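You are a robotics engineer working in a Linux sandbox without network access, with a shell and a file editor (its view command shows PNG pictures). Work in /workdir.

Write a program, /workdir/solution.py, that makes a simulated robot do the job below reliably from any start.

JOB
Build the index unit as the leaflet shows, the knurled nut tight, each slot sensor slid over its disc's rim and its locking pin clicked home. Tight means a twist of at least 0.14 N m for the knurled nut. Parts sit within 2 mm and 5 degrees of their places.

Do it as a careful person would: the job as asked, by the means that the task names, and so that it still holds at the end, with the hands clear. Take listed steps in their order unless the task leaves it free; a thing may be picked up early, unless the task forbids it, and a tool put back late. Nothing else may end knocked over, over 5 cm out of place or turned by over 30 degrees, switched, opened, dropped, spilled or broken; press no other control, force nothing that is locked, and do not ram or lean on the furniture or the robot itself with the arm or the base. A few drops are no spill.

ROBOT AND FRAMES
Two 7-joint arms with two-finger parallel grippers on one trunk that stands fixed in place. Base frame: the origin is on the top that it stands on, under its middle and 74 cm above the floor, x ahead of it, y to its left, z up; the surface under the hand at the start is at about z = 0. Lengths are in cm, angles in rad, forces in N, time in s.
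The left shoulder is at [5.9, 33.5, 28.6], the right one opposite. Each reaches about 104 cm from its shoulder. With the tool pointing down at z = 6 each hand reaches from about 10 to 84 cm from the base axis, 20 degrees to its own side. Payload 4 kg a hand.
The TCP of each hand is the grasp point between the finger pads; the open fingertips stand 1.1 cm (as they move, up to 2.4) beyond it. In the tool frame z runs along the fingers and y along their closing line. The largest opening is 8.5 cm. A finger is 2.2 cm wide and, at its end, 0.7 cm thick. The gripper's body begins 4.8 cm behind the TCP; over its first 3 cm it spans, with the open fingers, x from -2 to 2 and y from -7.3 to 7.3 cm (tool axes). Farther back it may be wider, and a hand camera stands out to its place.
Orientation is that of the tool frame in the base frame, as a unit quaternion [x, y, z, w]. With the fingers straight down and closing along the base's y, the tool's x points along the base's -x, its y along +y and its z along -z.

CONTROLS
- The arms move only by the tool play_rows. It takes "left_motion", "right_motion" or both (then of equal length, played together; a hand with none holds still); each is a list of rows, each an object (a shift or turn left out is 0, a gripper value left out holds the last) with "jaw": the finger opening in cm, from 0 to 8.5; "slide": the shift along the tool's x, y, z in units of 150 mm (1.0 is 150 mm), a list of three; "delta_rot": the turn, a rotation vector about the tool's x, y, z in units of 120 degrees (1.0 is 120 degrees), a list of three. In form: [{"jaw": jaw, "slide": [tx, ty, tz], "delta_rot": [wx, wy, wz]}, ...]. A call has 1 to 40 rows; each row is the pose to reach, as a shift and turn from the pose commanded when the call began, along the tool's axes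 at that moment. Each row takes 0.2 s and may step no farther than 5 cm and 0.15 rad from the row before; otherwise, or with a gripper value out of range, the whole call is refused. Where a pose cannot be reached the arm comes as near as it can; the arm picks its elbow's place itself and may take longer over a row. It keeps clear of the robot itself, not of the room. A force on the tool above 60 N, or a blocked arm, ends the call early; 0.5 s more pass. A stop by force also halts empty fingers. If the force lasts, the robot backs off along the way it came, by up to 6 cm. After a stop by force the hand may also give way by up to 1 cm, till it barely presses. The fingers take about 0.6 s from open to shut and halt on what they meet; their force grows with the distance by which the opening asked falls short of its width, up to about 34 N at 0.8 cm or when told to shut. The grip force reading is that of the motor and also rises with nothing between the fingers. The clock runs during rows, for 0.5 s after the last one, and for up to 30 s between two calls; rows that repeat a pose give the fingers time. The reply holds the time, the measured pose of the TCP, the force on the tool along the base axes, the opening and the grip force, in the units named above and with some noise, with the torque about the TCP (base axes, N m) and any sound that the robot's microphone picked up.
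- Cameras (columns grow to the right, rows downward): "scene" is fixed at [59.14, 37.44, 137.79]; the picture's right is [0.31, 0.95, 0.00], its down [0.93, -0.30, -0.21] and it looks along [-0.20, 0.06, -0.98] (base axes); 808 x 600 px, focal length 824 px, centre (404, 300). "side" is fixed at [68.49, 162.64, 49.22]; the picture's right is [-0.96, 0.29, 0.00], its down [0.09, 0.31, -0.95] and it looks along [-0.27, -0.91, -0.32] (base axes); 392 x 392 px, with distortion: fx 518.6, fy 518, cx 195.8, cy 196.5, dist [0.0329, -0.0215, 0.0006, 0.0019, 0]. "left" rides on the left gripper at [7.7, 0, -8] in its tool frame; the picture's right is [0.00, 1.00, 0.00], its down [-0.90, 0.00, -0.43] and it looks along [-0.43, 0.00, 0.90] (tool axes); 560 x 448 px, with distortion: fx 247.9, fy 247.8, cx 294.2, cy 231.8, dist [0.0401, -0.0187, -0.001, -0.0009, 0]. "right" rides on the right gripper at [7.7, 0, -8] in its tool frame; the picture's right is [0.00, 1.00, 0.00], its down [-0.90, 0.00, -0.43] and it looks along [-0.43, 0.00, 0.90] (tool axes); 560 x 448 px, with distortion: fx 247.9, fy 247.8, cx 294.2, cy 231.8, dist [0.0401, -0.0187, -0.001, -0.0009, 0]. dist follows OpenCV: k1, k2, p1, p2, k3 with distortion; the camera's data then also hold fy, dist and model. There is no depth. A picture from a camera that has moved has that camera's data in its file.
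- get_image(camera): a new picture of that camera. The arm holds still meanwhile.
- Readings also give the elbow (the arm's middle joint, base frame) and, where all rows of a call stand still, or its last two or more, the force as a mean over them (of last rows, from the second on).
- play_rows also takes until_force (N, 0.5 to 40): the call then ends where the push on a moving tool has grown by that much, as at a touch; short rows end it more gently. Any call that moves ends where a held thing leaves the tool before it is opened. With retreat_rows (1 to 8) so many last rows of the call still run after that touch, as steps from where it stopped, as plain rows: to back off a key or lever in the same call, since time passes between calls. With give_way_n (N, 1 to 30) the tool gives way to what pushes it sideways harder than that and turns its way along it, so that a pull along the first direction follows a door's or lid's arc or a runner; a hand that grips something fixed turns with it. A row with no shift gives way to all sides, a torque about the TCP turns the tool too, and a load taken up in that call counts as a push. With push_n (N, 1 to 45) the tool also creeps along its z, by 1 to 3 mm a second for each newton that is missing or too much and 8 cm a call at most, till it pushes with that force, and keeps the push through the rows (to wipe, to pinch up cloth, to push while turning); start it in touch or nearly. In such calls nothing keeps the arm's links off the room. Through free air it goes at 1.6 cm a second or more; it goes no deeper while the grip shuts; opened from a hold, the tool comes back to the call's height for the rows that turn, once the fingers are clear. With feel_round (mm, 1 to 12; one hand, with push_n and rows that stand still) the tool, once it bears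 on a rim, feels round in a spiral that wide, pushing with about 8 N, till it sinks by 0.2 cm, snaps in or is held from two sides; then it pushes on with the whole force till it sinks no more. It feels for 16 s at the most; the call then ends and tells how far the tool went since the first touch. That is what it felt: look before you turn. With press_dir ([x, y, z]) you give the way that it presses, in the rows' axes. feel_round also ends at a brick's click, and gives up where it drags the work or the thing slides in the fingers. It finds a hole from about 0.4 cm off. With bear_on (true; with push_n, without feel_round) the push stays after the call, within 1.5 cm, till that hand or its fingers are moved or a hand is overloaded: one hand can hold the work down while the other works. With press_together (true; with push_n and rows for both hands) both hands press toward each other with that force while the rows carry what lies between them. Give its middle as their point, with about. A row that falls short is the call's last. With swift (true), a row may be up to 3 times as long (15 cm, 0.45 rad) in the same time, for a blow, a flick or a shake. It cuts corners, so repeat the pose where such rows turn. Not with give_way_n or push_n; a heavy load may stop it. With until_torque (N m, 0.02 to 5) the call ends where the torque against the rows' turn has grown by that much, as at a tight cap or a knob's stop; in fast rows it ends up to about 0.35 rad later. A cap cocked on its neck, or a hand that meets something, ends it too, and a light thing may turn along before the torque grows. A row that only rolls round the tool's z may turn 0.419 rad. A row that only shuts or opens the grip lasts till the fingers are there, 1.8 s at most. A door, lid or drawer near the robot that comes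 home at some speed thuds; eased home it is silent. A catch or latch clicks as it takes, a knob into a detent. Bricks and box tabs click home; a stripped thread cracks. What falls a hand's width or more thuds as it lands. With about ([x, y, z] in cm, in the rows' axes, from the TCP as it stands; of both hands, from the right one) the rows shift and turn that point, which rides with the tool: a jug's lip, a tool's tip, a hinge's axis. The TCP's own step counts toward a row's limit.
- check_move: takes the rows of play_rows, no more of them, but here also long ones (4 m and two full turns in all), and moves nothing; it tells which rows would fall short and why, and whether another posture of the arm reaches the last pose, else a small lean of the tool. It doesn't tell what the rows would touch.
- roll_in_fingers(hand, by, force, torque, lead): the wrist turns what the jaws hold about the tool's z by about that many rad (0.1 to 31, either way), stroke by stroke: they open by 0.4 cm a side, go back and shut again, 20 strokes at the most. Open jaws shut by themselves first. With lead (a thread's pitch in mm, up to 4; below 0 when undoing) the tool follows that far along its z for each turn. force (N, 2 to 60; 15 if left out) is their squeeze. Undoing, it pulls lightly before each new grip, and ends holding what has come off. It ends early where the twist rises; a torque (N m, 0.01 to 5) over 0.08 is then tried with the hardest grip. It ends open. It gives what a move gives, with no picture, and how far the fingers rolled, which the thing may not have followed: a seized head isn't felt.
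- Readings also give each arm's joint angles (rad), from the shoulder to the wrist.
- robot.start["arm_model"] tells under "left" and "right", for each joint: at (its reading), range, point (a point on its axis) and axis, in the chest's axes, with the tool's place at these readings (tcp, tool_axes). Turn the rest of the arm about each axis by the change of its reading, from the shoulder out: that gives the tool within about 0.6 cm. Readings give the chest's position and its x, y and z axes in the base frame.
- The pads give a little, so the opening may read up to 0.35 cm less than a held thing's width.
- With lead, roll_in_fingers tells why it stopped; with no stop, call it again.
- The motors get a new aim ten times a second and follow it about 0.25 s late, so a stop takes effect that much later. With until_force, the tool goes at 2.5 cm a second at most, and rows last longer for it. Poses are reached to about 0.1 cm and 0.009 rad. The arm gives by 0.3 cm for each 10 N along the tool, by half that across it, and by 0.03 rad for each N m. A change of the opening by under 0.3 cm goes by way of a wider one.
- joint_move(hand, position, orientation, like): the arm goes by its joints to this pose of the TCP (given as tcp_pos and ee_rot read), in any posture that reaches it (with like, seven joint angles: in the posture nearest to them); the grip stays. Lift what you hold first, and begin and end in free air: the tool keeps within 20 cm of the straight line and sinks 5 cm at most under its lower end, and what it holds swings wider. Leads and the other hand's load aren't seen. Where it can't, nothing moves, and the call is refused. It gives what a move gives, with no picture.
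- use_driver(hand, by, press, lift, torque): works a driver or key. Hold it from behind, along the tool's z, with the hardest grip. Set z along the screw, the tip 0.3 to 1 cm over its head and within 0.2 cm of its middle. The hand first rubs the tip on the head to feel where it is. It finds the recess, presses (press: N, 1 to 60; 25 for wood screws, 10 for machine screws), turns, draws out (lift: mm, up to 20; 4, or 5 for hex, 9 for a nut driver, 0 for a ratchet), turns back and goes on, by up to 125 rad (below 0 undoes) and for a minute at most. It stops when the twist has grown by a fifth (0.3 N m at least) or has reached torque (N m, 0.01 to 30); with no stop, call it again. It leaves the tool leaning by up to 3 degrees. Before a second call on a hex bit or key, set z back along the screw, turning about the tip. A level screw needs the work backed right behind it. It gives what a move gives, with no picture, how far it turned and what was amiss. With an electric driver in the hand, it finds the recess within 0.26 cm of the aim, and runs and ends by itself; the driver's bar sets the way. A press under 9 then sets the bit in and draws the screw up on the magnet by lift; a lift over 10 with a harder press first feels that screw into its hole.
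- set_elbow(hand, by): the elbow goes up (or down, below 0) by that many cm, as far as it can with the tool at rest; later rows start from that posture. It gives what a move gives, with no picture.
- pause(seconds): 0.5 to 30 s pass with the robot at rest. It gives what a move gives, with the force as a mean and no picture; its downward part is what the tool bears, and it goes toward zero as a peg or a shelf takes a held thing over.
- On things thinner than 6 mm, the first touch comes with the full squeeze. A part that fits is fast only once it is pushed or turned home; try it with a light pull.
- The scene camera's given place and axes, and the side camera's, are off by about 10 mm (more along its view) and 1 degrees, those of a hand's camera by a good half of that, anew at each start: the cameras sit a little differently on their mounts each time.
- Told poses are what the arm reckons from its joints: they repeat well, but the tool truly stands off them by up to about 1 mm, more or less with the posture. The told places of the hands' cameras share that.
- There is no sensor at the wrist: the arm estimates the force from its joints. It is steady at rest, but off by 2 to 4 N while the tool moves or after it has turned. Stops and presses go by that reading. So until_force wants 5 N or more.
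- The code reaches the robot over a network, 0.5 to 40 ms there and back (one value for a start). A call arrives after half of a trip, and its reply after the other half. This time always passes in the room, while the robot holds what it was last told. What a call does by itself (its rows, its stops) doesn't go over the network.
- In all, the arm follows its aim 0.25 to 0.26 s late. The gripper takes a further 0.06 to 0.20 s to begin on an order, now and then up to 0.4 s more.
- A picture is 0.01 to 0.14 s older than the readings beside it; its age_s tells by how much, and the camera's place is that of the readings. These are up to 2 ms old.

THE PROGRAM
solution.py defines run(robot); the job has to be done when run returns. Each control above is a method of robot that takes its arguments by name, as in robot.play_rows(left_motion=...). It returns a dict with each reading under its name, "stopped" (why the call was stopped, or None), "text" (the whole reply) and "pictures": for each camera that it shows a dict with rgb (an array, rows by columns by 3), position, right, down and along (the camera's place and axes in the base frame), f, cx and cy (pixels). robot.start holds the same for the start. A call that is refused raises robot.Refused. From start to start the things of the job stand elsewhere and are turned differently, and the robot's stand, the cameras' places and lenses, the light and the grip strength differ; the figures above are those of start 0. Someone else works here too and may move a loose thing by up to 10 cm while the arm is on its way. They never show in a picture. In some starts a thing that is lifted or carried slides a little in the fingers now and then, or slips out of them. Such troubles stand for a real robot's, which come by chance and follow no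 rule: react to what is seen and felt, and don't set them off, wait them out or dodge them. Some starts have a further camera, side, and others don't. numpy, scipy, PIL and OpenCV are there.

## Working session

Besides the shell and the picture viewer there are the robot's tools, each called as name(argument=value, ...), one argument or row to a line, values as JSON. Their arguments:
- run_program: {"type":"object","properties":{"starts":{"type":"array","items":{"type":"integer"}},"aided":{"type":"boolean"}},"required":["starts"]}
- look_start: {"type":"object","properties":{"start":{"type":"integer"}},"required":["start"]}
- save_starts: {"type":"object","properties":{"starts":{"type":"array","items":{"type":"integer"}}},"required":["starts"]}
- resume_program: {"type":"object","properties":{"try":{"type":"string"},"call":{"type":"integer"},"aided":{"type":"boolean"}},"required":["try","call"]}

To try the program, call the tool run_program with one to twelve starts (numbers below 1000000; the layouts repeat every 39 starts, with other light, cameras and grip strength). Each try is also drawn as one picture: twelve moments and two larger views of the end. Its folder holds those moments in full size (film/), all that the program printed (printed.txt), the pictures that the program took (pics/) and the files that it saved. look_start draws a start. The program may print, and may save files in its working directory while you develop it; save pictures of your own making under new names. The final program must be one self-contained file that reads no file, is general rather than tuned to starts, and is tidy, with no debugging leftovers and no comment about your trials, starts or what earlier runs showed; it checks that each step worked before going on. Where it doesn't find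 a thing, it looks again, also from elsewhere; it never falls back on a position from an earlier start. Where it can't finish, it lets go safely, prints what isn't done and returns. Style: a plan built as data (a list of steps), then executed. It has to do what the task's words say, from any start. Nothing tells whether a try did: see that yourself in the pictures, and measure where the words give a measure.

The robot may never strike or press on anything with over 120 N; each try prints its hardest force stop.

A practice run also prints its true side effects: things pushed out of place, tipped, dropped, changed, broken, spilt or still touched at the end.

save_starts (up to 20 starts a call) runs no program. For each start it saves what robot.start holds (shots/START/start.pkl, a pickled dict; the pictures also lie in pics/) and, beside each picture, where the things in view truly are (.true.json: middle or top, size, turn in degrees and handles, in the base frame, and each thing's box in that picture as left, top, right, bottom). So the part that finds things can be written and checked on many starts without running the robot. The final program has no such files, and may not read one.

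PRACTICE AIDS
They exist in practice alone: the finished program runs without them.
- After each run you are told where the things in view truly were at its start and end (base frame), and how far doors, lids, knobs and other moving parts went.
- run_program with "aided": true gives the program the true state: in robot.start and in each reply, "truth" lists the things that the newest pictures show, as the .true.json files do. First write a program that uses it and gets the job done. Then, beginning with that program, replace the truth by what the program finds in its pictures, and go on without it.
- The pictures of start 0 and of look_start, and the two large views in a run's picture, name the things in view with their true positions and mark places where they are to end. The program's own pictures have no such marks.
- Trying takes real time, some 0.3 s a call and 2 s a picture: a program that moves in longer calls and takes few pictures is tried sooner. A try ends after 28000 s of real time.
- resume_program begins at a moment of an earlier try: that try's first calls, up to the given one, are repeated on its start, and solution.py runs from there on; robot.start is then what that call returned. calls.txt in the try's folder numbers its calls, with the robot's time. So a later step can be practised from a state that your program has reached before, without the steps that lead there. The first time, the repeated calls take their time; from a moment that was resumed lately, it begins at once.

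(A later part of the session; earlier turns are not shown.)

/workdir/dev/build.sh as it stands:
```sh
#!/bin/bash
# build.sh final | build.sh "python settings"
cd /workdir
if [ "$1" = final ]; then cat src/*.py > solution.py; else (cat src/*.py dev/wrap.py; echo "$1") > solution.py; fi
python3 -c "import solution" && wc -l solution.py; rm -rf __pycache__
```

```bash
cd /workdir && cat src/50_arm.py src/60_bench.py
```

```text
# --------------------------------------------------------------------- arm

class Trouble(Exception):
    """Something did not go as planned."""


class OutOfReach(Trouble):
    """The arm cannot get to a pose."""


class Arm:
    """One arm. It keeps its aim, the pose last commanded, since rows count from there."""

    def __init__(self, robot, side):
        self.robot, self.side, self.chain = robot, side, Chain(robot.start, side)
        self.reply = robot.start
        self.aim = self.tool()
        self.sounds = ''

    def reading(self, name):
        return self.reply[f'{self.side}_{name}']

    def tool(self):
        return twist(np.r_[self.reading('tcp_pos'), Rotation.from_quat(self.reading('ee_rot')).as_rotvec()])

    def jaw(self):
        return self.reading('gripper_width')

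    def joints(self):
        return np.array(self.reading('joint angles'))

    def call(self, control, goal, **arguments):
        """Runs a control that is to end at goal; tells whether it ran to its end."""
        try:
            self.reply = control(**arguments)
        except self.robot.Refused as refusal:
            raise OutOfReach(f'a move was refused: {refusal}') from refusal
        self.sounds += str(self.reply.get('heard', ''))
        short = any('out of reach' in key for key in self.reply) and 'by' not in arguments
        self.aim = self.tool() if short or self.reply['stopped'] else goal
        if short:
            raise OutOfReach('the arm fell short of a pose')
        return not self.reply['stopped']

    def play(self, poses, jaw=None, **stops):
        """Goes through the poses; tells whether it got to the last."""
        for first in range(0, len(poses), 20):
            part = poses[first:first + 20]
            steps = [untwist(inverse(self.aim) @ goal) for goal in part]
            rows = [dict(slide=list(step[:3] / 15), delta_rot=list(step[3:] / np.radians(120))) for step in steps]
            if jaw is not None:
                rows[0]['jaw'] = float(jaw)
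            if not self.call(self.robot.play_rows, part[-1], **{f'{self.side}_motion': rows}, **stops):
                return False
        return True

    def line(self, goal, pace=2.0, **options):
        step = untwist(inverse(self.aim) @ goal)
        count = int(max(np.linalg.norm(step[:3]) / pace, np.linalg.norm(step[3:]) / 0.1)) + 1
        return self.play([self.aim @ twist(step * (row + 1) / count) for row in range(count)], **options)

    def lift(self, height, pace=1.0):
        """Goes up; a stop as the fingers come clear of something is no reason to stay."""
        goal = raised(self.aim, height)
        if not self.line(goal, pace):
            self.line(goal, pace)

    def turn(self, centre, angle, sink=0.0, pace=8.0, **options):
        """Turns about the upright line through centre, sinking as a screw does."""
        shares = np.linspace(0, 1, int(abs(angle) / pace) + 2)[1:]
        return self.play([raised(turned(self.aim, centre, angle * s), -sink * s) for s in shares], **options)

    def grip(self, jaw):
        self.play([self.aim], jaw)

    def swing(self, joints, goal=None):
        goal = self.chain.forward(joints)[0] if goal is None else goal
        turn = Rotation.from_matrix(goal[:3, :3]).as_quat()
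        return self.call(self.robot.joint_move, goal, hand=self.side, position=list(goal[:3, 3]),
                         orientation=list(turn), like=list(joints))

    def lift_elbow(self):
        self.call(self.robot.set_elbow, self.aim, hand=self.side, by=30)

    def view(self, camera):
        picture = self.robot.get_image(camera=self.side)['pictures'][self.side]
        axes = Rotation.from_matrix(np.c_[picture['right'], picture['down'], picture['along']])
        tool = twist(np.r_[self.reading('tcp_pos'), axes.as_rotvec()])
        tool[:3, :3] = tool[:3, :3] @ TOLD_MOUNT[:3, :3].T
        return View(picture, tool, self.jaw(), camera)


# ------------------------------------------------------------------- bench

TABLE = [(-8, 80), (-8, 85)]
# Where the hand stands to look over the table: bearing and distance from its shoulder.
SURVEY = [(55, 48), (25, 48), (-5, 48), (-35, 40), (-70, 28), (-105, 19), (-30, 24), (15, 24), (55, 24)]
SURVEY_HEIGHT = 33
LEVERS = [40, 40, 20, 30, 15, 15, 6]  # about how far the hand goes for one rad of each joint
# Looks at the plate that calibrate the camera: yaw from the wrist's middle, tilt, sight, distance.
CALIBRATION = [(130, 0, 10, 24), (130, -30, 28, 19), (60, 25, 5, 19), (45, 0, 25, 18), (0, -30, 28, 19),
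               (0, 25, 5, 19), (-45, 0, 0, 18), (-60, 25, 5, 19), (-130, -30, 28, 19), (-130, 0, 25, 18)]


def around(frame, reach):
    return [(middle - reach, middle + reach) for middle in frame[:2, 3]]


class Bench:
    """What stands on the table, and how the working arm looks at it and gets round it."""

    def __init__(self, arm):
        self.arm, self.chain = arm, arm.chain
        self.camera = Camera()
        x, y, _ = arm.chain.shoulder
        self.things = {'left base': (ARM_BASE, pose(x, y)), 'right base': (ARM_BASE, pose(x, -y)),
                       'trunk': (TRUNK, pose())}
        self.load = np.zeros((0, 4))
        self.shunned = []  # poses that the arm did not get to

    def frame(self, name):
        return self.things[name][1]

    def others(self, name):
        return [thing for other, thing in self.things.items() if other != name]

    def easy_yaw(self, point):
        """The hand's yaw at that point with the wrist in the middle of its range."""
        return heading(self.chain.shoulder - point[:3])

    def gaps(self, tool, jaw, floor=0.0):
        """The room that the hand and its load have to spare, toward each thing and the floor."""
        points, margins = np.hsplit(np.vstack([hand_points(round(jaw, 1)), self.load]), [3])
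        distances = [shape.distance(apply(inverse(frame) @ tool, points)) for shape, frame in self.things.values()]
        return (np.array(distances + [apply(tool, points)[:, 2] - floor]) - margins.T).min(1)

    def strain(self, tool, jaw, heights):
        """How awkward it is to hold the hand at those heights above the pose; infinite if it can't be."""
        poses = [raised(tool, height) for height in heights]
        shunned = any(np.allclose(tool[:2], bad[:2], atol=[0.2, 0.2, 0.1, 1]) for bad in self.shunned)
        if shunned or not all(map(self.chain.spans, poses)):
            return np.inf
        gaps = np.min([self.gaps(goal, jaw) for goal in poses], 0)
        if gaps.min() < 0 or self.chain.solve(poses[-1]) is None or (joints := self.chain.solve(tool)) is None:
            return np.inf
        return 3 * np.sum(np.maximum(1 - gaps / 1.5, 0) ** 2) + 0.05 * joints[6] ** 2

    def leg(self, start, joints, goal, room):
        """The lowest way up, over and down to goal with that much room: poses, and the joints of its swing."""
        for height in range(int(min(start[2, 3], goal[2, 3])), 50, 3):
            up, over = [raised(end, max(0, height - end[2, 3])) for end in (start, goal)]
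            first, last = self.chain.solve(up, joints), self.chain.solve(over)
            if first is None or last is None:
                continue
            way = np.linspace(first, last, int(np.abs((last - first) * LEVERS).max()) + 2)
            floor = 8 if apart(up, over) > 12 else 0
            tools = (self.chain.forward(angles)[0] for angles in np.roll(way, 1, 0))
            if all(self.gaps(tool, self.arm.jaw(), floor).min() > room for tool in tools):
                return up, over, goal, way
        return None

    def route(self, goal):
        """The legs of a way to goal, by way of a lookout if there is no straight one."""
        start, joints = self.arm.aim, self.arm.joints()
        bearings = sorted(range(-160, 61, 20), key=lambda angle: abs(angle - heading(self.chain.wrist(goal))))
        for room in 1.2, 0.5, 0.1:
            if leg := self.leg(start, joints, goal, room):
                return [leg]
            for bearing, yaw in grid(bearings, [-90, 90]):
                hub = self.lookout(bearing, 17, yaw)
                if (second := self.leg(hub, None, goal, room)) and (first := self.leg(start, joints, hub, room)):
                    return [first, second]
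        raise OutOfReach('there is no free way')

    def travel(self, goal):
        arm = self.arm
        try:
            for up, over, down, way in self.route(goal):
                swings = [(way[len(way) // 2], None)] * int(np.ptp(way, axis=0)[:6].max() > 1.2) + [(way[-1], over)]
                if not ((apart(arm.aim, up) == 0 or arm.line(up)) and all(arm.swing(*swing) for swing in swings)
                        and (apart(over, down) == 0 or arm.line(down))):
                    raise Trouble(f'the arm was stopped on its way: {arm.reply["stopped"]}')
        except OutOfReach:
            self.shunned.append(goal)
            raise

    def view(self):
        return self.arm.view(self.camera)

    def view_from(self, tool):
        self.travel(tool)
        return self.view()

    def vantage(self, point, yaw, tilt, sight, distance):
        """The tool's pose that has the point that far from the camera, sight degrees toward the fingers."""
        seen = shift(self.camera.mount[:3, 3]) @ pose(pitch=-sight) @ pose(z=distance)
        return tool_pose(point, self.easy_yaw(point) + yaw, tilt) @ shift(-seen[:3, 3])

    def can_stand(self, tool):
        return all(self.strain(tool, jaw, (0, 3, 8)) < 0.7 for jaw in (2.5, 5.4, self.arm.jaw()))

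    def view_over(self, point, distance, wanted_yaw=0):
        """A picture from about straight above the point."""
        yaws = sorted(range(-150, 151, 30), key=lambda yaw: abs(yaw - wanted_yaw))
        for extra, tilt, yaw in grid([0, 3, 7, 12], [0, 12, -20, 25, -35], yaws):
            tool = self.vantage(point, yaw, tilt, np.clip(5 - tilt, -5, 30), distance + extra)
            if self.can_stand(tool):
                return self.view_from(tool)
        raise Trouble('there is no room to look')

    def lookout(self, bearing, distance, yaw=-90):
        return tool_pose(apply(pose(*self.chain.shoulder[:2], SURVEY_HEIGHT, bearing), [distance, 0, 0]), bearing + yaw)

    def survey(self):
        return [self.view_from(self.lookout(*place)) for place in SURVEY]

    def is_gone(self, name, view):
        """Whether the view has the thing's place in sight, and nothing like the thing there."""
        shape, frame = self.things[name]
        face = apply(frame, shape.painted[0].face)
        if apart(frame, view.camera) > 30 or view.sees(face, self.others(name)).mean() < 0.8:
            return False
        return likeness(shape, settle(shape, frame, [view]), [view], self.others(name)) < 0.12

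    def learn(self, views, plate, survey):
        """Calibrates on these views of the plate, then finds the leaflet; gives the survey, corrected."""
        self.camera, plate = calibrate(views, plate)
        survey = [View(view.picture, view.tool, view.jaw, self.camera) for view in survey]
        score, leaflet = find_leaflet(survey, plate)
        if score < 0.3:
            raise Trouble('the leaflet was not made out')
        self.things.update(plate=(PLATE, plate), leaflet=(EASEL, leaflet))
        return survey

    def get_bearings(self, parts):
        """Finds the plate, calibrates the camera on it and notes where all else stands."""
        survey = self.survey()
        found = sightings(PLATE, survey, TABLE, self.others('plate'))
        if not found or found[0][0] < 0.12:
            raise Trouble('the plate was not found')
        self.learn(survey, found[0][1], survey)
        tools = [self.vantage(self.frame('plate')[:3, 3], *look) for look in CALIBRATION]
        close = [self.view_from(tool) for tool in tools if self.can_stand(tool)]
        survey = self.learn(close + survey, self.frame('plate'), survey)
        for name, shape in [('board', BOARD)] + [(part.name, part.shape) for part in parts]:
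            self.things.pop(name, None)
            for _, frame in sightings(shape, survey, TABLE, self.others(name))[:1]:
                self.things[name] = shape, frame
```

```bash
cd /workdir && cat src/70_job.py
```

```text
# ------------------------------------------------------------------- parts

class Part(NamedTuple):
    name: str
    shape: Shape
    kind: str  # round, pin and nut fit at any turn; keyed has a D bore; a sensor slides along its channel
    seat: np.ndarray  # its place on the plate
    entry: float  # how far above its seat it may first meet something
    width: float  # across the grip
    grip: float  # the fingertips' height above its foot
    push: float = 9  # the force that seats it, N


class Grip(NamedTuple):
    tool: np.ndarray
    width: float


PARTS = [
    Part('bearing', BEARING, 'round', pose(z=1.7), 0.8, 3.2, 0.95, 12),
    Part('shaft', SHAFT, 'round', pose(z=1.8), 1.5, 1.15, 3.0),
    Part('pulley', PULLEY, 'keyed', pose(z=4.1), 5.9, 4.0, 0.3),
    Part('slotted disc', SLOTTED_DISC, 'keyed', pose(z=5.9), 4.1, 2.4, 0.33),
    Part('spacer', SPACER, 'round', pose(z=7.0), 3.0, 2.0, 0.2),
    Part('home disc', HOME_DISC, 'keyed', pose(z=8.0), 2.0, 2.4, 0.33),
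    Part('nut', NUT, 'nut', pose(z=9.9), 0.1, 2.6, 0.35, 6),
    Part('short sensor', SHORT_SENSOR, 'sensor', pose(3.73, 0, 1.2), 0.3, 2.0, 3.4),
    Part('tall sensor', TALL_SENSOR, 'sensor', pose(-3.73, 0, 1.2, 180), 0.3, 2.0, 4.8),
    Part('first pin', PIN, 'pin', pose(6.1, 0, 0.4), 1.8, 1.5, 2.1, 20),
    Part('second pin', PIN, 'pin', pose(-6.1, 0, 0.4), 1.8, 1.5, 2.1, 20)]
PART = {part.name: part for part in PARTS}
# Colourful parts are found first, so that the plain ones are not taken for them.
FINDING_ORDER = sorted(PARTS, key=lambda part: (part.shape.painted[0].paint == 'steel', -part.width))

ATTEMPTS = 5
TILTS = [0, 5, -5, 12, -12, 22, -22, 32, -32, 45, -45, 55, -55]
PAD = 1.1  # half a finger's width
OPENING = 1.4  # how much wider than a part the fingers come down round it
RUN_IN = 2.5  # how far behind its seat a sensor is set down
STROKE, PITCH, NUT_HOME, NUT_PRESS, PRESS_JAW = 260, 0.125, 9.15, 42, 1.45
NUDGES = [(0, 0)] + [radius * unit(np.radians(angle)) for radius, step in ((0.1, 90), (0.2, 45), (0.32, 30))
                     for angle in range(0, 360, step)]


def slant(tool):
    return 180 - lean(tool)


def handles(part, upright):
    """Where a part can be gripped: x and the fingertips' z on it, the hand's yaws from it, and its width there."""
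    if part.kind == 'sensor' and upright:
        places = (0.55, part.grip), (0.9, part.grip), (-0.15, part.grip + 0.8), (3.1, 0.35)
        return [(x, z, (0, 180), part.width) for x, z in places] + [(-0.55, part.grip, (90, 270), part.width)]
    if upright:
        return [(0, part.grip, range(0, 360, 15), part.width)]
    endwise = [(0, part.shape.height / 2 - PAD, (90, 270), part.shape.height)] * (part.kind == 'pin')
    return [(-0.55 * (part.kind == 'sensor'), part.grip, (0, 180), part.width)] + endwise


def grips(part, frame, tilt):
    """The grips with that tilt on the part, as it stands or lies."""
    corner, upright = PAD * np.abs(unit(np.radians(tilt))).sum(), lean(frame) < 45
    for x, z, yaws, width in handles(part, upright):
        point = apply(frame, [x, 0, z + corner])
        if not upright:
            point[2] = apply(frame, part.shape.points)[:, 2].min() + 0.15 + corner
        for yaw in yaws:
            tool = tool_pose(point, heading(frame[:, 0 if upright else 2]) + yaw, tilt)
            yield Grip(tool @ pose(z=PAD - fingertip(width)), width)


class Handler:
    """Finds parts, picks them up and puts them in their places, with the left arm."""

    def __init__(self, robot):
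        self.arm, self.idle_arm = Arm(robot, 'left'), Arm(robot, 'right')
        self.bench = Bench(self.arm)
        self.loose = set(PART)
        self.hold = None  # the held part's pose in the tool's frame
        self.flat = 0.0  # the shaft's turn on the plate

    def plate(self):
        return self.bench.frame('plate')

    def wound(self, tool):
        """How far the wrist is wound from the middle of its range."""
        return wrap(heading(-tool[:, 0]) - self.bench.easy_yaw(tool[:, 3]))

    # ---- finding a part

    def guesses(self, part):
        """Frames where the part may be: where it was last, then nearby, then anywhere."""
        bench = self.bench
        if part.name in bench.things:
            last = bench.frame(part.name)
            yield last
            views = [bench.view_over(last[:3, 3] * [1, 1, 0], 30, yaw) for yaw in (-90, 90)]
            for _, frame in sightings(part.shape, views, around(last, 16), bench.others(part.name))[:2]:
                yield frame
        for _, frame in sightings(part.shape, bench.survey(), TABLE, bench.others(part.name))[:5]:
            yield frame

    def search(self, part):
        """Notes where the part is; gives the close view that shows it."""
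        bench = self.bench
        for guess in self.guesses(part):
            bench.things[part.name] = part.shape, guess
            middle = guess @ pose(z=part.shape.height / 2)
            view = bench.view_over(middle[:3, 3], 14 + part.shape.height / 2)
            for score, frame in sightings(part.shape, [view], around(middle, 6), bench.others(part.name))[:1]:
                if score > 0.22:
                    frame = find_turn(part.shape, frame, [view]) if part.kind == 'keyed' else frame
                    bench.things[part.name] = part.shape, frame
                    return view
        raise Trouble(f'the {part.name} was not found')

    def follow_neighbours(self, part, view):
        """Looks for the loose parts that are missing from the view; tells whether any has moved."""
        bench, moved = self.bench, False
        for name in sorted(self.loose & bench.things.keys() - {part.name}):
            if bench.is_gone(name, view):
                last = bench.frame(name)
                self.search(PART[name])
                moved |= apart(last, bench.frame(name)) > 0.5
        return moved

    # ---- choosing a grip

    def seats(self, part):
        seat = self.plate() @ part.seat
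        yaws = {'keyed': [self.flat], 'sensor': [0]}.get(part.kind, range(0, 360, 15))
        return [seat @ pose(yaw=yaw) for yaw in yaws]

    def seat_strain(self, part, tool, width):
        if width != part.width or part.kind == 'nut' and (slant(tool) > 3 or abs(self.wound(tool) - STROKE / 2) > 8):
            return np.inf
        strain = self.bench.strain(tool, width + 1, (0, 2, part.entry + 3))
        if part.kind == 'sensor':
            behind = shift(RUN_IN * (self.plate() @ part.seat)[:3, 0]) @ tool
            strain = max(strain, self.bench.strain(behind, width, (0, 3)))
        return strain

    def rests(self, part, posture):
        """Free places in front of the plate where a part can be set down and gripped anew."""
        places = [self.plate() @ pose(x, y) for y, x in grid([-9, -13, -17], [-6, -12, 0, -18, 6, -24])]
        free = [place for place in places if self.arm.chain.spans(tool_pose(place[:3, 3], 0))
                and all(shape.distance(apply(inverse(frame) @ place, at_height(circle(2.5), 1))).min() > 2.5
                        for shape, frame in self.bench.others(part.name))]
        return [place @ pose(yaw=yaw) @ posture for place in free[:2] for yaw in range(0, 360, 30)]

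    def rest_strain(self, part, tool, width):
        return self.bench.strain(tool, width + 1, (0, 3))

    def choose(self, part, places, strain):
        """The easiest grip that takes the part to one of the places, and that place; or None."""
        frame = self.bench.frame(part.name)
        best, choice, known = np.inf, None, {}
        for tilt in TILTS:
            if choice and abs(tilt) > slant(choice[0].tool) + 13:
                break
            for grip in grips(part, frame, tilt):
                picking = self.bench.strain(grip.tool, grip.width + OPENING, (0, 2, 5, 12)) + slant(grip.tool) / 20
                for place in places if picking < best else []:
                    tool = place @ inverse(frame) @ grip.tool
                    key = tuple(tool.round(2).flat)
                    if key not in known:
                        known[key] = strain(part, tool, grip.width) + slant(tool) / 20
                    if picking + known[key] < best:
                        best, choice = picking + known[key], (grip, place)
        return choice

    def plan_move(self, part):
        """A grip, a place, and whether that is the part's seat; else it is only stood up or brought into the open."""
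        frame = self.bench.frame(part.name)
        if choice := self.choose(part, self.seats(part), self.seat_strain):
            return *choice, True
        for posture in np.eye(4), shift(-frame[:2, 3]) @ frame:
            if choice := self.choose(part, self.rests(part, posture), self.rest_strain):
                return *choice, False
        raise Trouble(f'the {part.name} cannot be gripped where it is')

    # ---- handling

    def pick(self, part, grip, first_view):
        """Grips the part; gives the frame where it stands."""
        arm, bench = self.arm, self.bench
        seen = bench.frame(part.name)
        arm.grip(grip.width + OPENING)
        top = apply(seen, part.shape.points)[:, 2].max()
        views = [first_view, bench.view_from(raised(grip.tool, top + 5 - grip.tool[2, 3]))]
        frame = settle(part.shape, seen, views, rise=0.3)
        if likeness(part.shape, frame, views[1:]) < 0.2 or apart(frame, settle(part.shape, frame, views[1:])) > 0.4:
            raise Trouble(f'the {part.name} is no longer there')
        tool = frame @ inverse(seen) @ grip.tool
        if part.kind == 'keyed':
            frame = find_turn(part.shape, frame, views)
        if not arm.line(tool, 0.5, until_force=10) and apart(arm.aim, tool) > 0.3:
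            raise Trouble(f'the fingers met something above the {part.name}')
        arm.grip(0)
        if abs(arm.jaw() - grip.width) > 0.4:
            raise Trouble(f'the fingers missed the {part.name}')
        self.hold = inverse(arm.tool()) @ frame
        self.hold[1, 3] = (inverse(tool) @ frame)[1, 3]
        del bench.things[part.name]
        return frame

    def carry(self, part, place):
        """Brings the held part to just above the place."""
        self.bench.load = at_height(apply(self.hold, part.shape.points), 0.1)
        self.bench.travel(raised(place, 1.5) @ inverse(self.hold))
        self.bench.load = self.bench.load[:0]

    def check_hold(self, part):
        """Sees how the part sits in the fingers by now."""
        if self.arm.jaw() < 0.3:
            raise Trouble(f'the {part.name} slipped out')
        self.hold = held_pose(part.shape, self.hold, self.bench.view())

    def lower(self, place, height, force):
        """Lowers the held part from that height till it bears; tells how far above the place it stays."""
        tool = place @ inverse(self.hold)
        self.arm.line(raised(tool, height), 0.5)
        self.arm.line(raised(tool, -0.2 - force / 20), 0.15, until_force=force)
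        return self.arm.tool()[2, 3] - tool[2, 3]

    def set_down(self, part, place):
        self.carry(part, place)
        self.check_hold(part)
        self.lower(place, 0.6, 6)

    def let_go(self, part):
        arm, bench = self.arm, self.bench
        if self.hold is not None:
            bench.things[part.name] = part.shape, arm.tool() @ self.hold
        self.hold, bench.load = None, bench.load[:0]
        arm.line(arm.tool())
        arm.grip(min(max(part.width, arm.jaw()) + 1, 8.5))
        arm.lift(max(apply(bench.frame(part.name), part.shape.points)[:, 2].max() + 5 - arm.aim[2, 3], 1))

    def tries(self, part):
        """Small shifts and turns with which to feel for the way in."""
        turns = [side * angle for angle in range(12, 181, 12) for side in (1, -1)] * (part.kind == 'keyed')
        shifts, turns = [shift(nudge) for nudge in NUDGES], [pose(yaw=angle) for angle in turns]
        return shifts[:1] + turns[:2] + shifts[1:5] + turns[2:] + shifts[5:]

    def insert(self, part, seat):
        arm, gap = self.arm, part.entry
        self.carry(part, raised(seat, part.entry))
        for attempt in self.tries(part):
            if np.isinf(self.bench.strain(seat @ attempt @ inverse(self.hold), part.width, [gap + 0.3])):
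                continue
            self.check_hold(part)
            arm.sounds = ''
            gap = self.lower(seat @ attempt, gap + 0.3, part.push)
            if gap < 0.2 and (part.kind != 'pin' or 'snap' in arm.sounds):
                break
            arm.lift(0.5)
        else:
            raise Trouble(f'the {part.name} did not go in')
        if part.kind == 'keyed':
            self.flat += heading(attempt[:, 0])
        if part.kind == 'nut':
            arm.line(raised(arm.aim, -0.4))
            arm.turn(seat[:, 3], -STROKE, PITCH * STROKE / 360)

    def slide_in(self, part, seat):
        """Sets a sensor down behind its seat, wiggles it in between the rails and slides it up to the stop."""
        arm, behind = self.arm, seat @ pose(RUN_IN)
        self.carry(part, raised(behind, part.entry))
        self.check_hold(part)
        if self.lower(behind, part.entry + 0.3, part.push) > 0.08:
            arm.play([behind @ pose(0, y, -0.3) @ inverse(self.hold) for y in 0.35 * np.sin(np.linspace(0, 2 * np.pi, 20))])
        gap = (arm.tool() @ self.hold - seat)[2, 3]
        if gap > 0.2:
            raise Trouble(f'the {part.name} did not drop into its channel')
        arm.line(behind @ pose(z=gap) @ inverse(self.hold))
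        arm.line(seat @ pose(-0.2, 0, gap) @ inverse(self.hold), 0.2, until_force=15)
        if apart(arm.tool() @ self.hold, seat) > 0.4:
            arm.line(behind @ pose(z=gap) @ inverse(self.hold), 0.3)
            raise Trouble(f'the {part.name} did not slide home')

    def check_seat(self, part, seat, view):
        """Makes sure that the picture shows the part in its seat."""
        others = self.bench.others(part.name)
        frame = settle(part.shape, seat, [view], others, (4, 2.5, 1.5))
        if apart(frame, seat) > 0.4 or likeness(part.shape, frame, [view], others) < 0.15:
            raise Trouble(f'the {part.name} is not in its place')
        self.bench.things[part.name] = part.shape, seat

    def move(self, part):
        """Takes the part to its seat, and gives that; or only to where it can be gripped better."""
        view = self.search(part)
        if self.follow_neighbours(part, view):
            view = self.search(part)
        grip, place, seated = self.plan_move(part)
        try:
            home = self.pick(part, grip, view)
            try:
                (self.set_down if not seated else self.slide_in if part.kind == 'sensor' else self.insert)(part, place)
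            except Trouble:
                if self.arm.jaw() > 0.3:
                    self.set_down(part, home)
                raise
        finally:
            self.let_go(part)
        return place if seated else None

    def fit(self, name):
        for _ in range(4):
            seat = self.move(PART[name])
            if seat is not None:
                self.check_seat(PART[name], seat, self.bench.view())
                return self.loose.remove(name)
        raise Trouble(f'no grip takes the {name} to its place')


# --------------------------------------------------------------------- job

class Builder(Handler):
    """The steps of the job."""

    def make_room(self):
        for arm, height in (self.arm, SURVEY_HEIGHT), (self.idle_arm, 40):
            arm.line(raised(arm.aim, height - arm.aim[2, 3]))
        at = self.idle_arm.chain.at
        if not self.idle_arm.swing(np.array([at[0], -0.3, 0, 1.7, 0, 1.74, at[6]])):
            raise Trouble('the idle arm did not get out of the way')

    def look_around(self):
        self.bench.get_bearings(FINDING_ORDER)

    def views_round(self, height):
        """Views of the axis from all sides, with the fingertips at that height."""
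        self.arm.grip(6)
        return [self.bench.view_from(self.over_nut(height, 6, wound)) for wound in range(-144, 145, 72)]

    def find_flat(self):
        seat, views = self.plate() @ PART['shaft'].seat, self.views_round(6.5)
        self.flat = heading((inverse(seat) @ find_turn(SHAFT, settle(SHAFT, seat, views, rise=0.3), views))[:, 0])

    def over_nut(self, height, jaw, wound=STROKE / 2):
        """The tool's pose on the axis with the fingertips at that height above the plate's foot."""
        point = apply(self.plate(), [0, 0, height + fingertip(jaw)])
        return tool_pose(point, self.bench.easy_yaw(point) + wound)

    def hover(self, tool, jaw):
        """Brings the open hand to just above that pose on the axis; on the axis it only rolls."""
        arm = self.arm
        if np.hypot(*(arm.aim - tool)[:2, 3]) < 0.7 and slant(arm.aim) < 3:
            arm.line(raised(arm.aim, tool[2, 3] + 2.5 - arm.aim[2, 3]))
            arm.turn(arm.aim[:, 3], self.wound(tool) - self.wound(arm.aim), pace=20)
            arm.lift_elbow()
        else:
            self.bench.travel(raised(tool, 4))
        arm.line(raised(tool, 2.5), jaw=jaw)

    def turn_nut(self, height, angle, push):
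        """One stroke with the fingers round the nut, whose foot is at that height."""
        arm, nut = self.arm, PART['nut']
        start = self.over_nut(height + nut.grip, nut.width, -angle / 2)
        self.hover(start, 6)
        arm.line(start, 1, until_force=10)
        arm.grip(0)
        if abs(arm.jaw() - nut.width) < 0.4:
            arm.line(raised(start, -push / 20))
            arm.turn(start[:, 3], angle, -PITCH * angle / 360 * (push > 0))
            arm.line(raised(arm.aim, push / 20))
        arm.grip(6)
        arm.line(raised(arm.aim, 2.5))

    def nut_gap(self):
        """Feels how far the nut stands above its seat."""
        top = self.over_nut(NUT_HOME + NUT.height, 1.45)
        self.hover(top, 1.45)
        self.arm.line(raised(top, -0.8), 0.12, until_force=8)
        gap = self.arm.tool()[2, 3] - top[2, 3]
        self.arm.line(raised(top, 2))
        return gap

    def run_nut_down(self):
        """Turns the nut till it sinks no more. The push keeps the shaft from turning along."""
        gap, lead = self.nut_gap(), PITCH * STROKE / 360
        while True:
            for left in np.arange(max(gap, 0), -lead, -lead):
                self.turn_nut(NUT_HOME + max(left, 0), -STROKE, 8)
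            before, gap = gap, self.nut_gap()
            if before - gap < lead / 2:
                break
        if abs(gap) > 0.3:
            raise Trouble('the nut does not run down its thread')
        self.bench.things['nut'] = NUT, self.plate() @ pose(z=NUT_HOME)

    def notch_angle(self):
        seat, views, nut = self.plate() @ PART['home disc'].seat, self.views_round(15.5), [self.bench.things['nut']]
        return heading((inverse(seat) @ find_notch(settle(HOME_DISC, seat, views, nut, rise=0.3), views, nut))[:, 0])

    def tighten_nut(self):
        """Pressing on the nut brakes the shaft in its bearing, while the fingertips turn the nut.

        The brake holds more than the twist that is asked for, so the nut is tight once it drags the discs along."""
        arm, top = self.arm, self.over_nut(NUT_HOME + NUT.height, PRESS_JAW)
        before = self.notch_angle()
        self.hover(top, PRESS_JAW)
        arm.line(raised(top, 0.3))
        idle, lead, presses = arm.reading('contact_force')[2], np.array([0, 0, -1.0]), []
        for angle in [0, 0, *range(0, 161, 20)]:
            arm.line(shift(lead) @ turned(top, top[:, 3], -angle), 0.25)
            presses.append(arm.reading('contact_force')[2] - idle)
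            lead += np.r_[(top - arm.tool())[:2, 3] / 2, (presses[-1] - NUT_PRESS) / 25]
            lead = np.clip(lead, [-0.5, -0.5, -2.5], 0.5)
            if arm.jaw() > PRESS_JAW + 0.5:
                break
        arm.lift(2 - lead[2], 0.3)
        if np.median(presses) < NUT_PRESS - 3 or wrap(before - self.notch_angle()) < 45:
            self.turn_nut(NUT_HOME, -90, 8)
            raise Trouble('the nut did not drag the braked shaft along')

    def aim_notch(self):
        for _ in range(4):
            angle = self.notch_angle()
            if abs(angle) < 2:
                return
            self.turn_nut(NUT_HOME, -angle, 0)
        raise Trouble('the notch does not face the stripe')


PLAN = [
    ('make room', Builder.make_room),
    ('find the parts', Builder.look_around),
    ('put the bearing into its housing', Builder.fit, 'bearing'),
    ('put the shaft into the bearing', Builder.fit, 'shaft'),
    ("find the shaft's flat", Builder.find_flat),
    ('put the pulley on the shaft', Builder.fit, 'pulley'),
    ('put the slotted disc on the shaft', Builder.fit, 'slotted disc'),
    ('put the spacer on the shaft', Builder.fit, 'spacer'),
    ('put the home disc on the shaft', Builder.fit, 'home disc'),
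    ('set the nut on the thread', Builder.fit, 'nut'),
    ('run the nut down', Builder.run_nut_down),
    ('tighten the nut', Builder.tighten_nut),
    ('turn the notch toward the stripe', Builder.aim_notch),
    ('slide the short sensor in', Builder.fit, 'short sensor'),
    ('slide the tall sensor in', Builder.fit, 'tall sensor'),
    ('pin the short sensor', Builder.fit, 'first pin'),
    ('pin the tall sensor', Builder.fit, 'second pin')]


def carry_out(builder, step, arguments):
    """Tries a step till it works; gives the last trouble if it never does."""
    for _ in range(ATTEMPTS):
        try:
            return step(builder, *arguments)
        except Trouble as trouble:
            last = trouble
    return last


def run(robot):
    builder = Builder(robot)
    for number, (_, step, *arguments) in enumerate(PLAN):
        trouble = carry_out(builder, step, arguments)
        if trouble:
            print(f'Stopped, since {trouble}. Not done:', '; '.join(title for title, *_ in PLAN[number:]))
            return
    print('The index unit is built.')
```

```bash
cd /workdir && dev/build.sh "ATTEMPTS=3" && cat dev/log.sh dev/calls.sh dev/lib.py && ls runs | tail -5 && df -h /workdir | tail -1
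```

```text
1433 solution.py
#!/bin/bash
cat $(ls -d /workdir/runs/* | tail -1)/log.txt
#!/bin/bash
# calls.sh run from to
awk -v a=$2 -v b=$3 '$1=="." && $2+0>=a && $2+0<=b' /workdir/runs/$1/log.txt | sed 's/^   \. //; s/  */ /g; s/rows //; s/TRUE //; s/until_//; s/, / /g; s/\[ /[/g'
import glob,pickle,sys,time
sys.path.insert(0,'/workdir/dev')
import __main__
for _f in sorted(glob.glob('/workdir/src/*.py')): exec(compile(open(_f).read(),_f,'exec'))
__main__.Camera=Camera
from util import sheet,crop
from lay import layout
from PIL import Image,ImageDraw
np.set_printoptions(suppress=True,precision=3,linewidth=200)
def told(p):
    C=shift(p['position']); C[:3,:3]=Rotation.from_matrix(np.c_[p['right'],p['down'],p['along']]).as_matrix(); return C
def mkview(p,mount=TOLD_MOUNT,doubt=3,off=0):
    T=told(p)@inverse(TOLD_MOUNT); T[:3,3]-=off
    return View(p,T,p.get('w',8.5),mount._replace(margin=doubt) if isinstance(mount,tuple) else Camera(mount,margin=doubt))
def overlay(v,things,size=300,half=None,dots=True,gamma=1):
    P=np.vstack([v.outline(s,f)[1] for s,f in things])
    if not len(P): return Image.new('RGB',(size,size))
    c=np.round((P.max(0)+P.min(0))/2); h=half or int(np.ptp(P,axis=0).max()/2+7)
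    im=crop(v.picture['rgb'],*c,h,size,gamma); d=ImageDraw.Draw(im)
    if dots:
        for u,w in (P-c+h+.5)*size/2/h: d.rectangle([u-.6,w-.6,u+.4,w+.4],fill=(255,0,255))
    return im
SH={'ball bearing':BEARING,'index shaft':SHAFT,'timing pulley':PULLEY,'slotted disc':SLOTTED_DISC,'spacer ring':SPACER,'home disc':HOME_DISC,'short slot sensor':SHORT_SENSOR,'tall slot sensor':TALL_SENSOR,'knurled nut':NUT,'locking pin':PIN,'shaft board':BOARD,'plate':PLATE}
def true_frame(t):
    F=pose(*t['centre'][:2],t['foot_top_z'][0],t['yaw'])
    return F@shift([-.95 if 'sensor' in t['name'] else -4 if 'board' in t['name'] else 0])
STARTS=[0,7,12,17,23,26,29,30,31,34,35,37]
def survey(i,mount=TOLD_MOUNT,doubt=20):
    s=pickle.load(open(f'/workdir/runs/025_start{i}/views.pkl','rb'))
    off=np.mean([(told(p)@inverse(TOLD_MOUNT))[:3,3]-p['cmd'][:3,3] for p in s],0)
    return [mkview(p,mount,doubt,off) for p in s]
NAMES={'bearing':'ball bearing','shaft':'index shaft','pulley':'timing pulley','spacer':'spacer ring','nut':'knurled nut','short sensor':'short slot sensor','tall sensor':'tall slot sensor','first pin':'locking pin','second pin':'locking pin'}
def recs(pat):
    out=[]
    for f in sorted(glob.glob(f'/workdir/runs/{pat}/views.pkl')):
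        for k,r in enumerate(pickle.load(open(f,'rb'))): r['run']=f.split('/')[-2]; r['k']=k; out.append(r)
    return out
def V(r):
    return View(dict(r['pic'],rgb=cv2.imdecode(r['png'],1)),r['tool'],r['jaw'],Camera(*r['cam']))
def TR(r,name=None,near=None):
    name=name or r['part']; c=[t for t in r['truth'] or [] if t['name']==NAMES.get(name,name)]
    near=r['tool'][:3,3] if near is None else near
    return min(c,key=lambda t:np.linalg.norm(np.array(t['centre'][:2])-near[:2])) if c else None
033_start20
033_start25
034_start25
035_start25
036_start25
/dev/vda        252G  2.6G   79G   4% /
```

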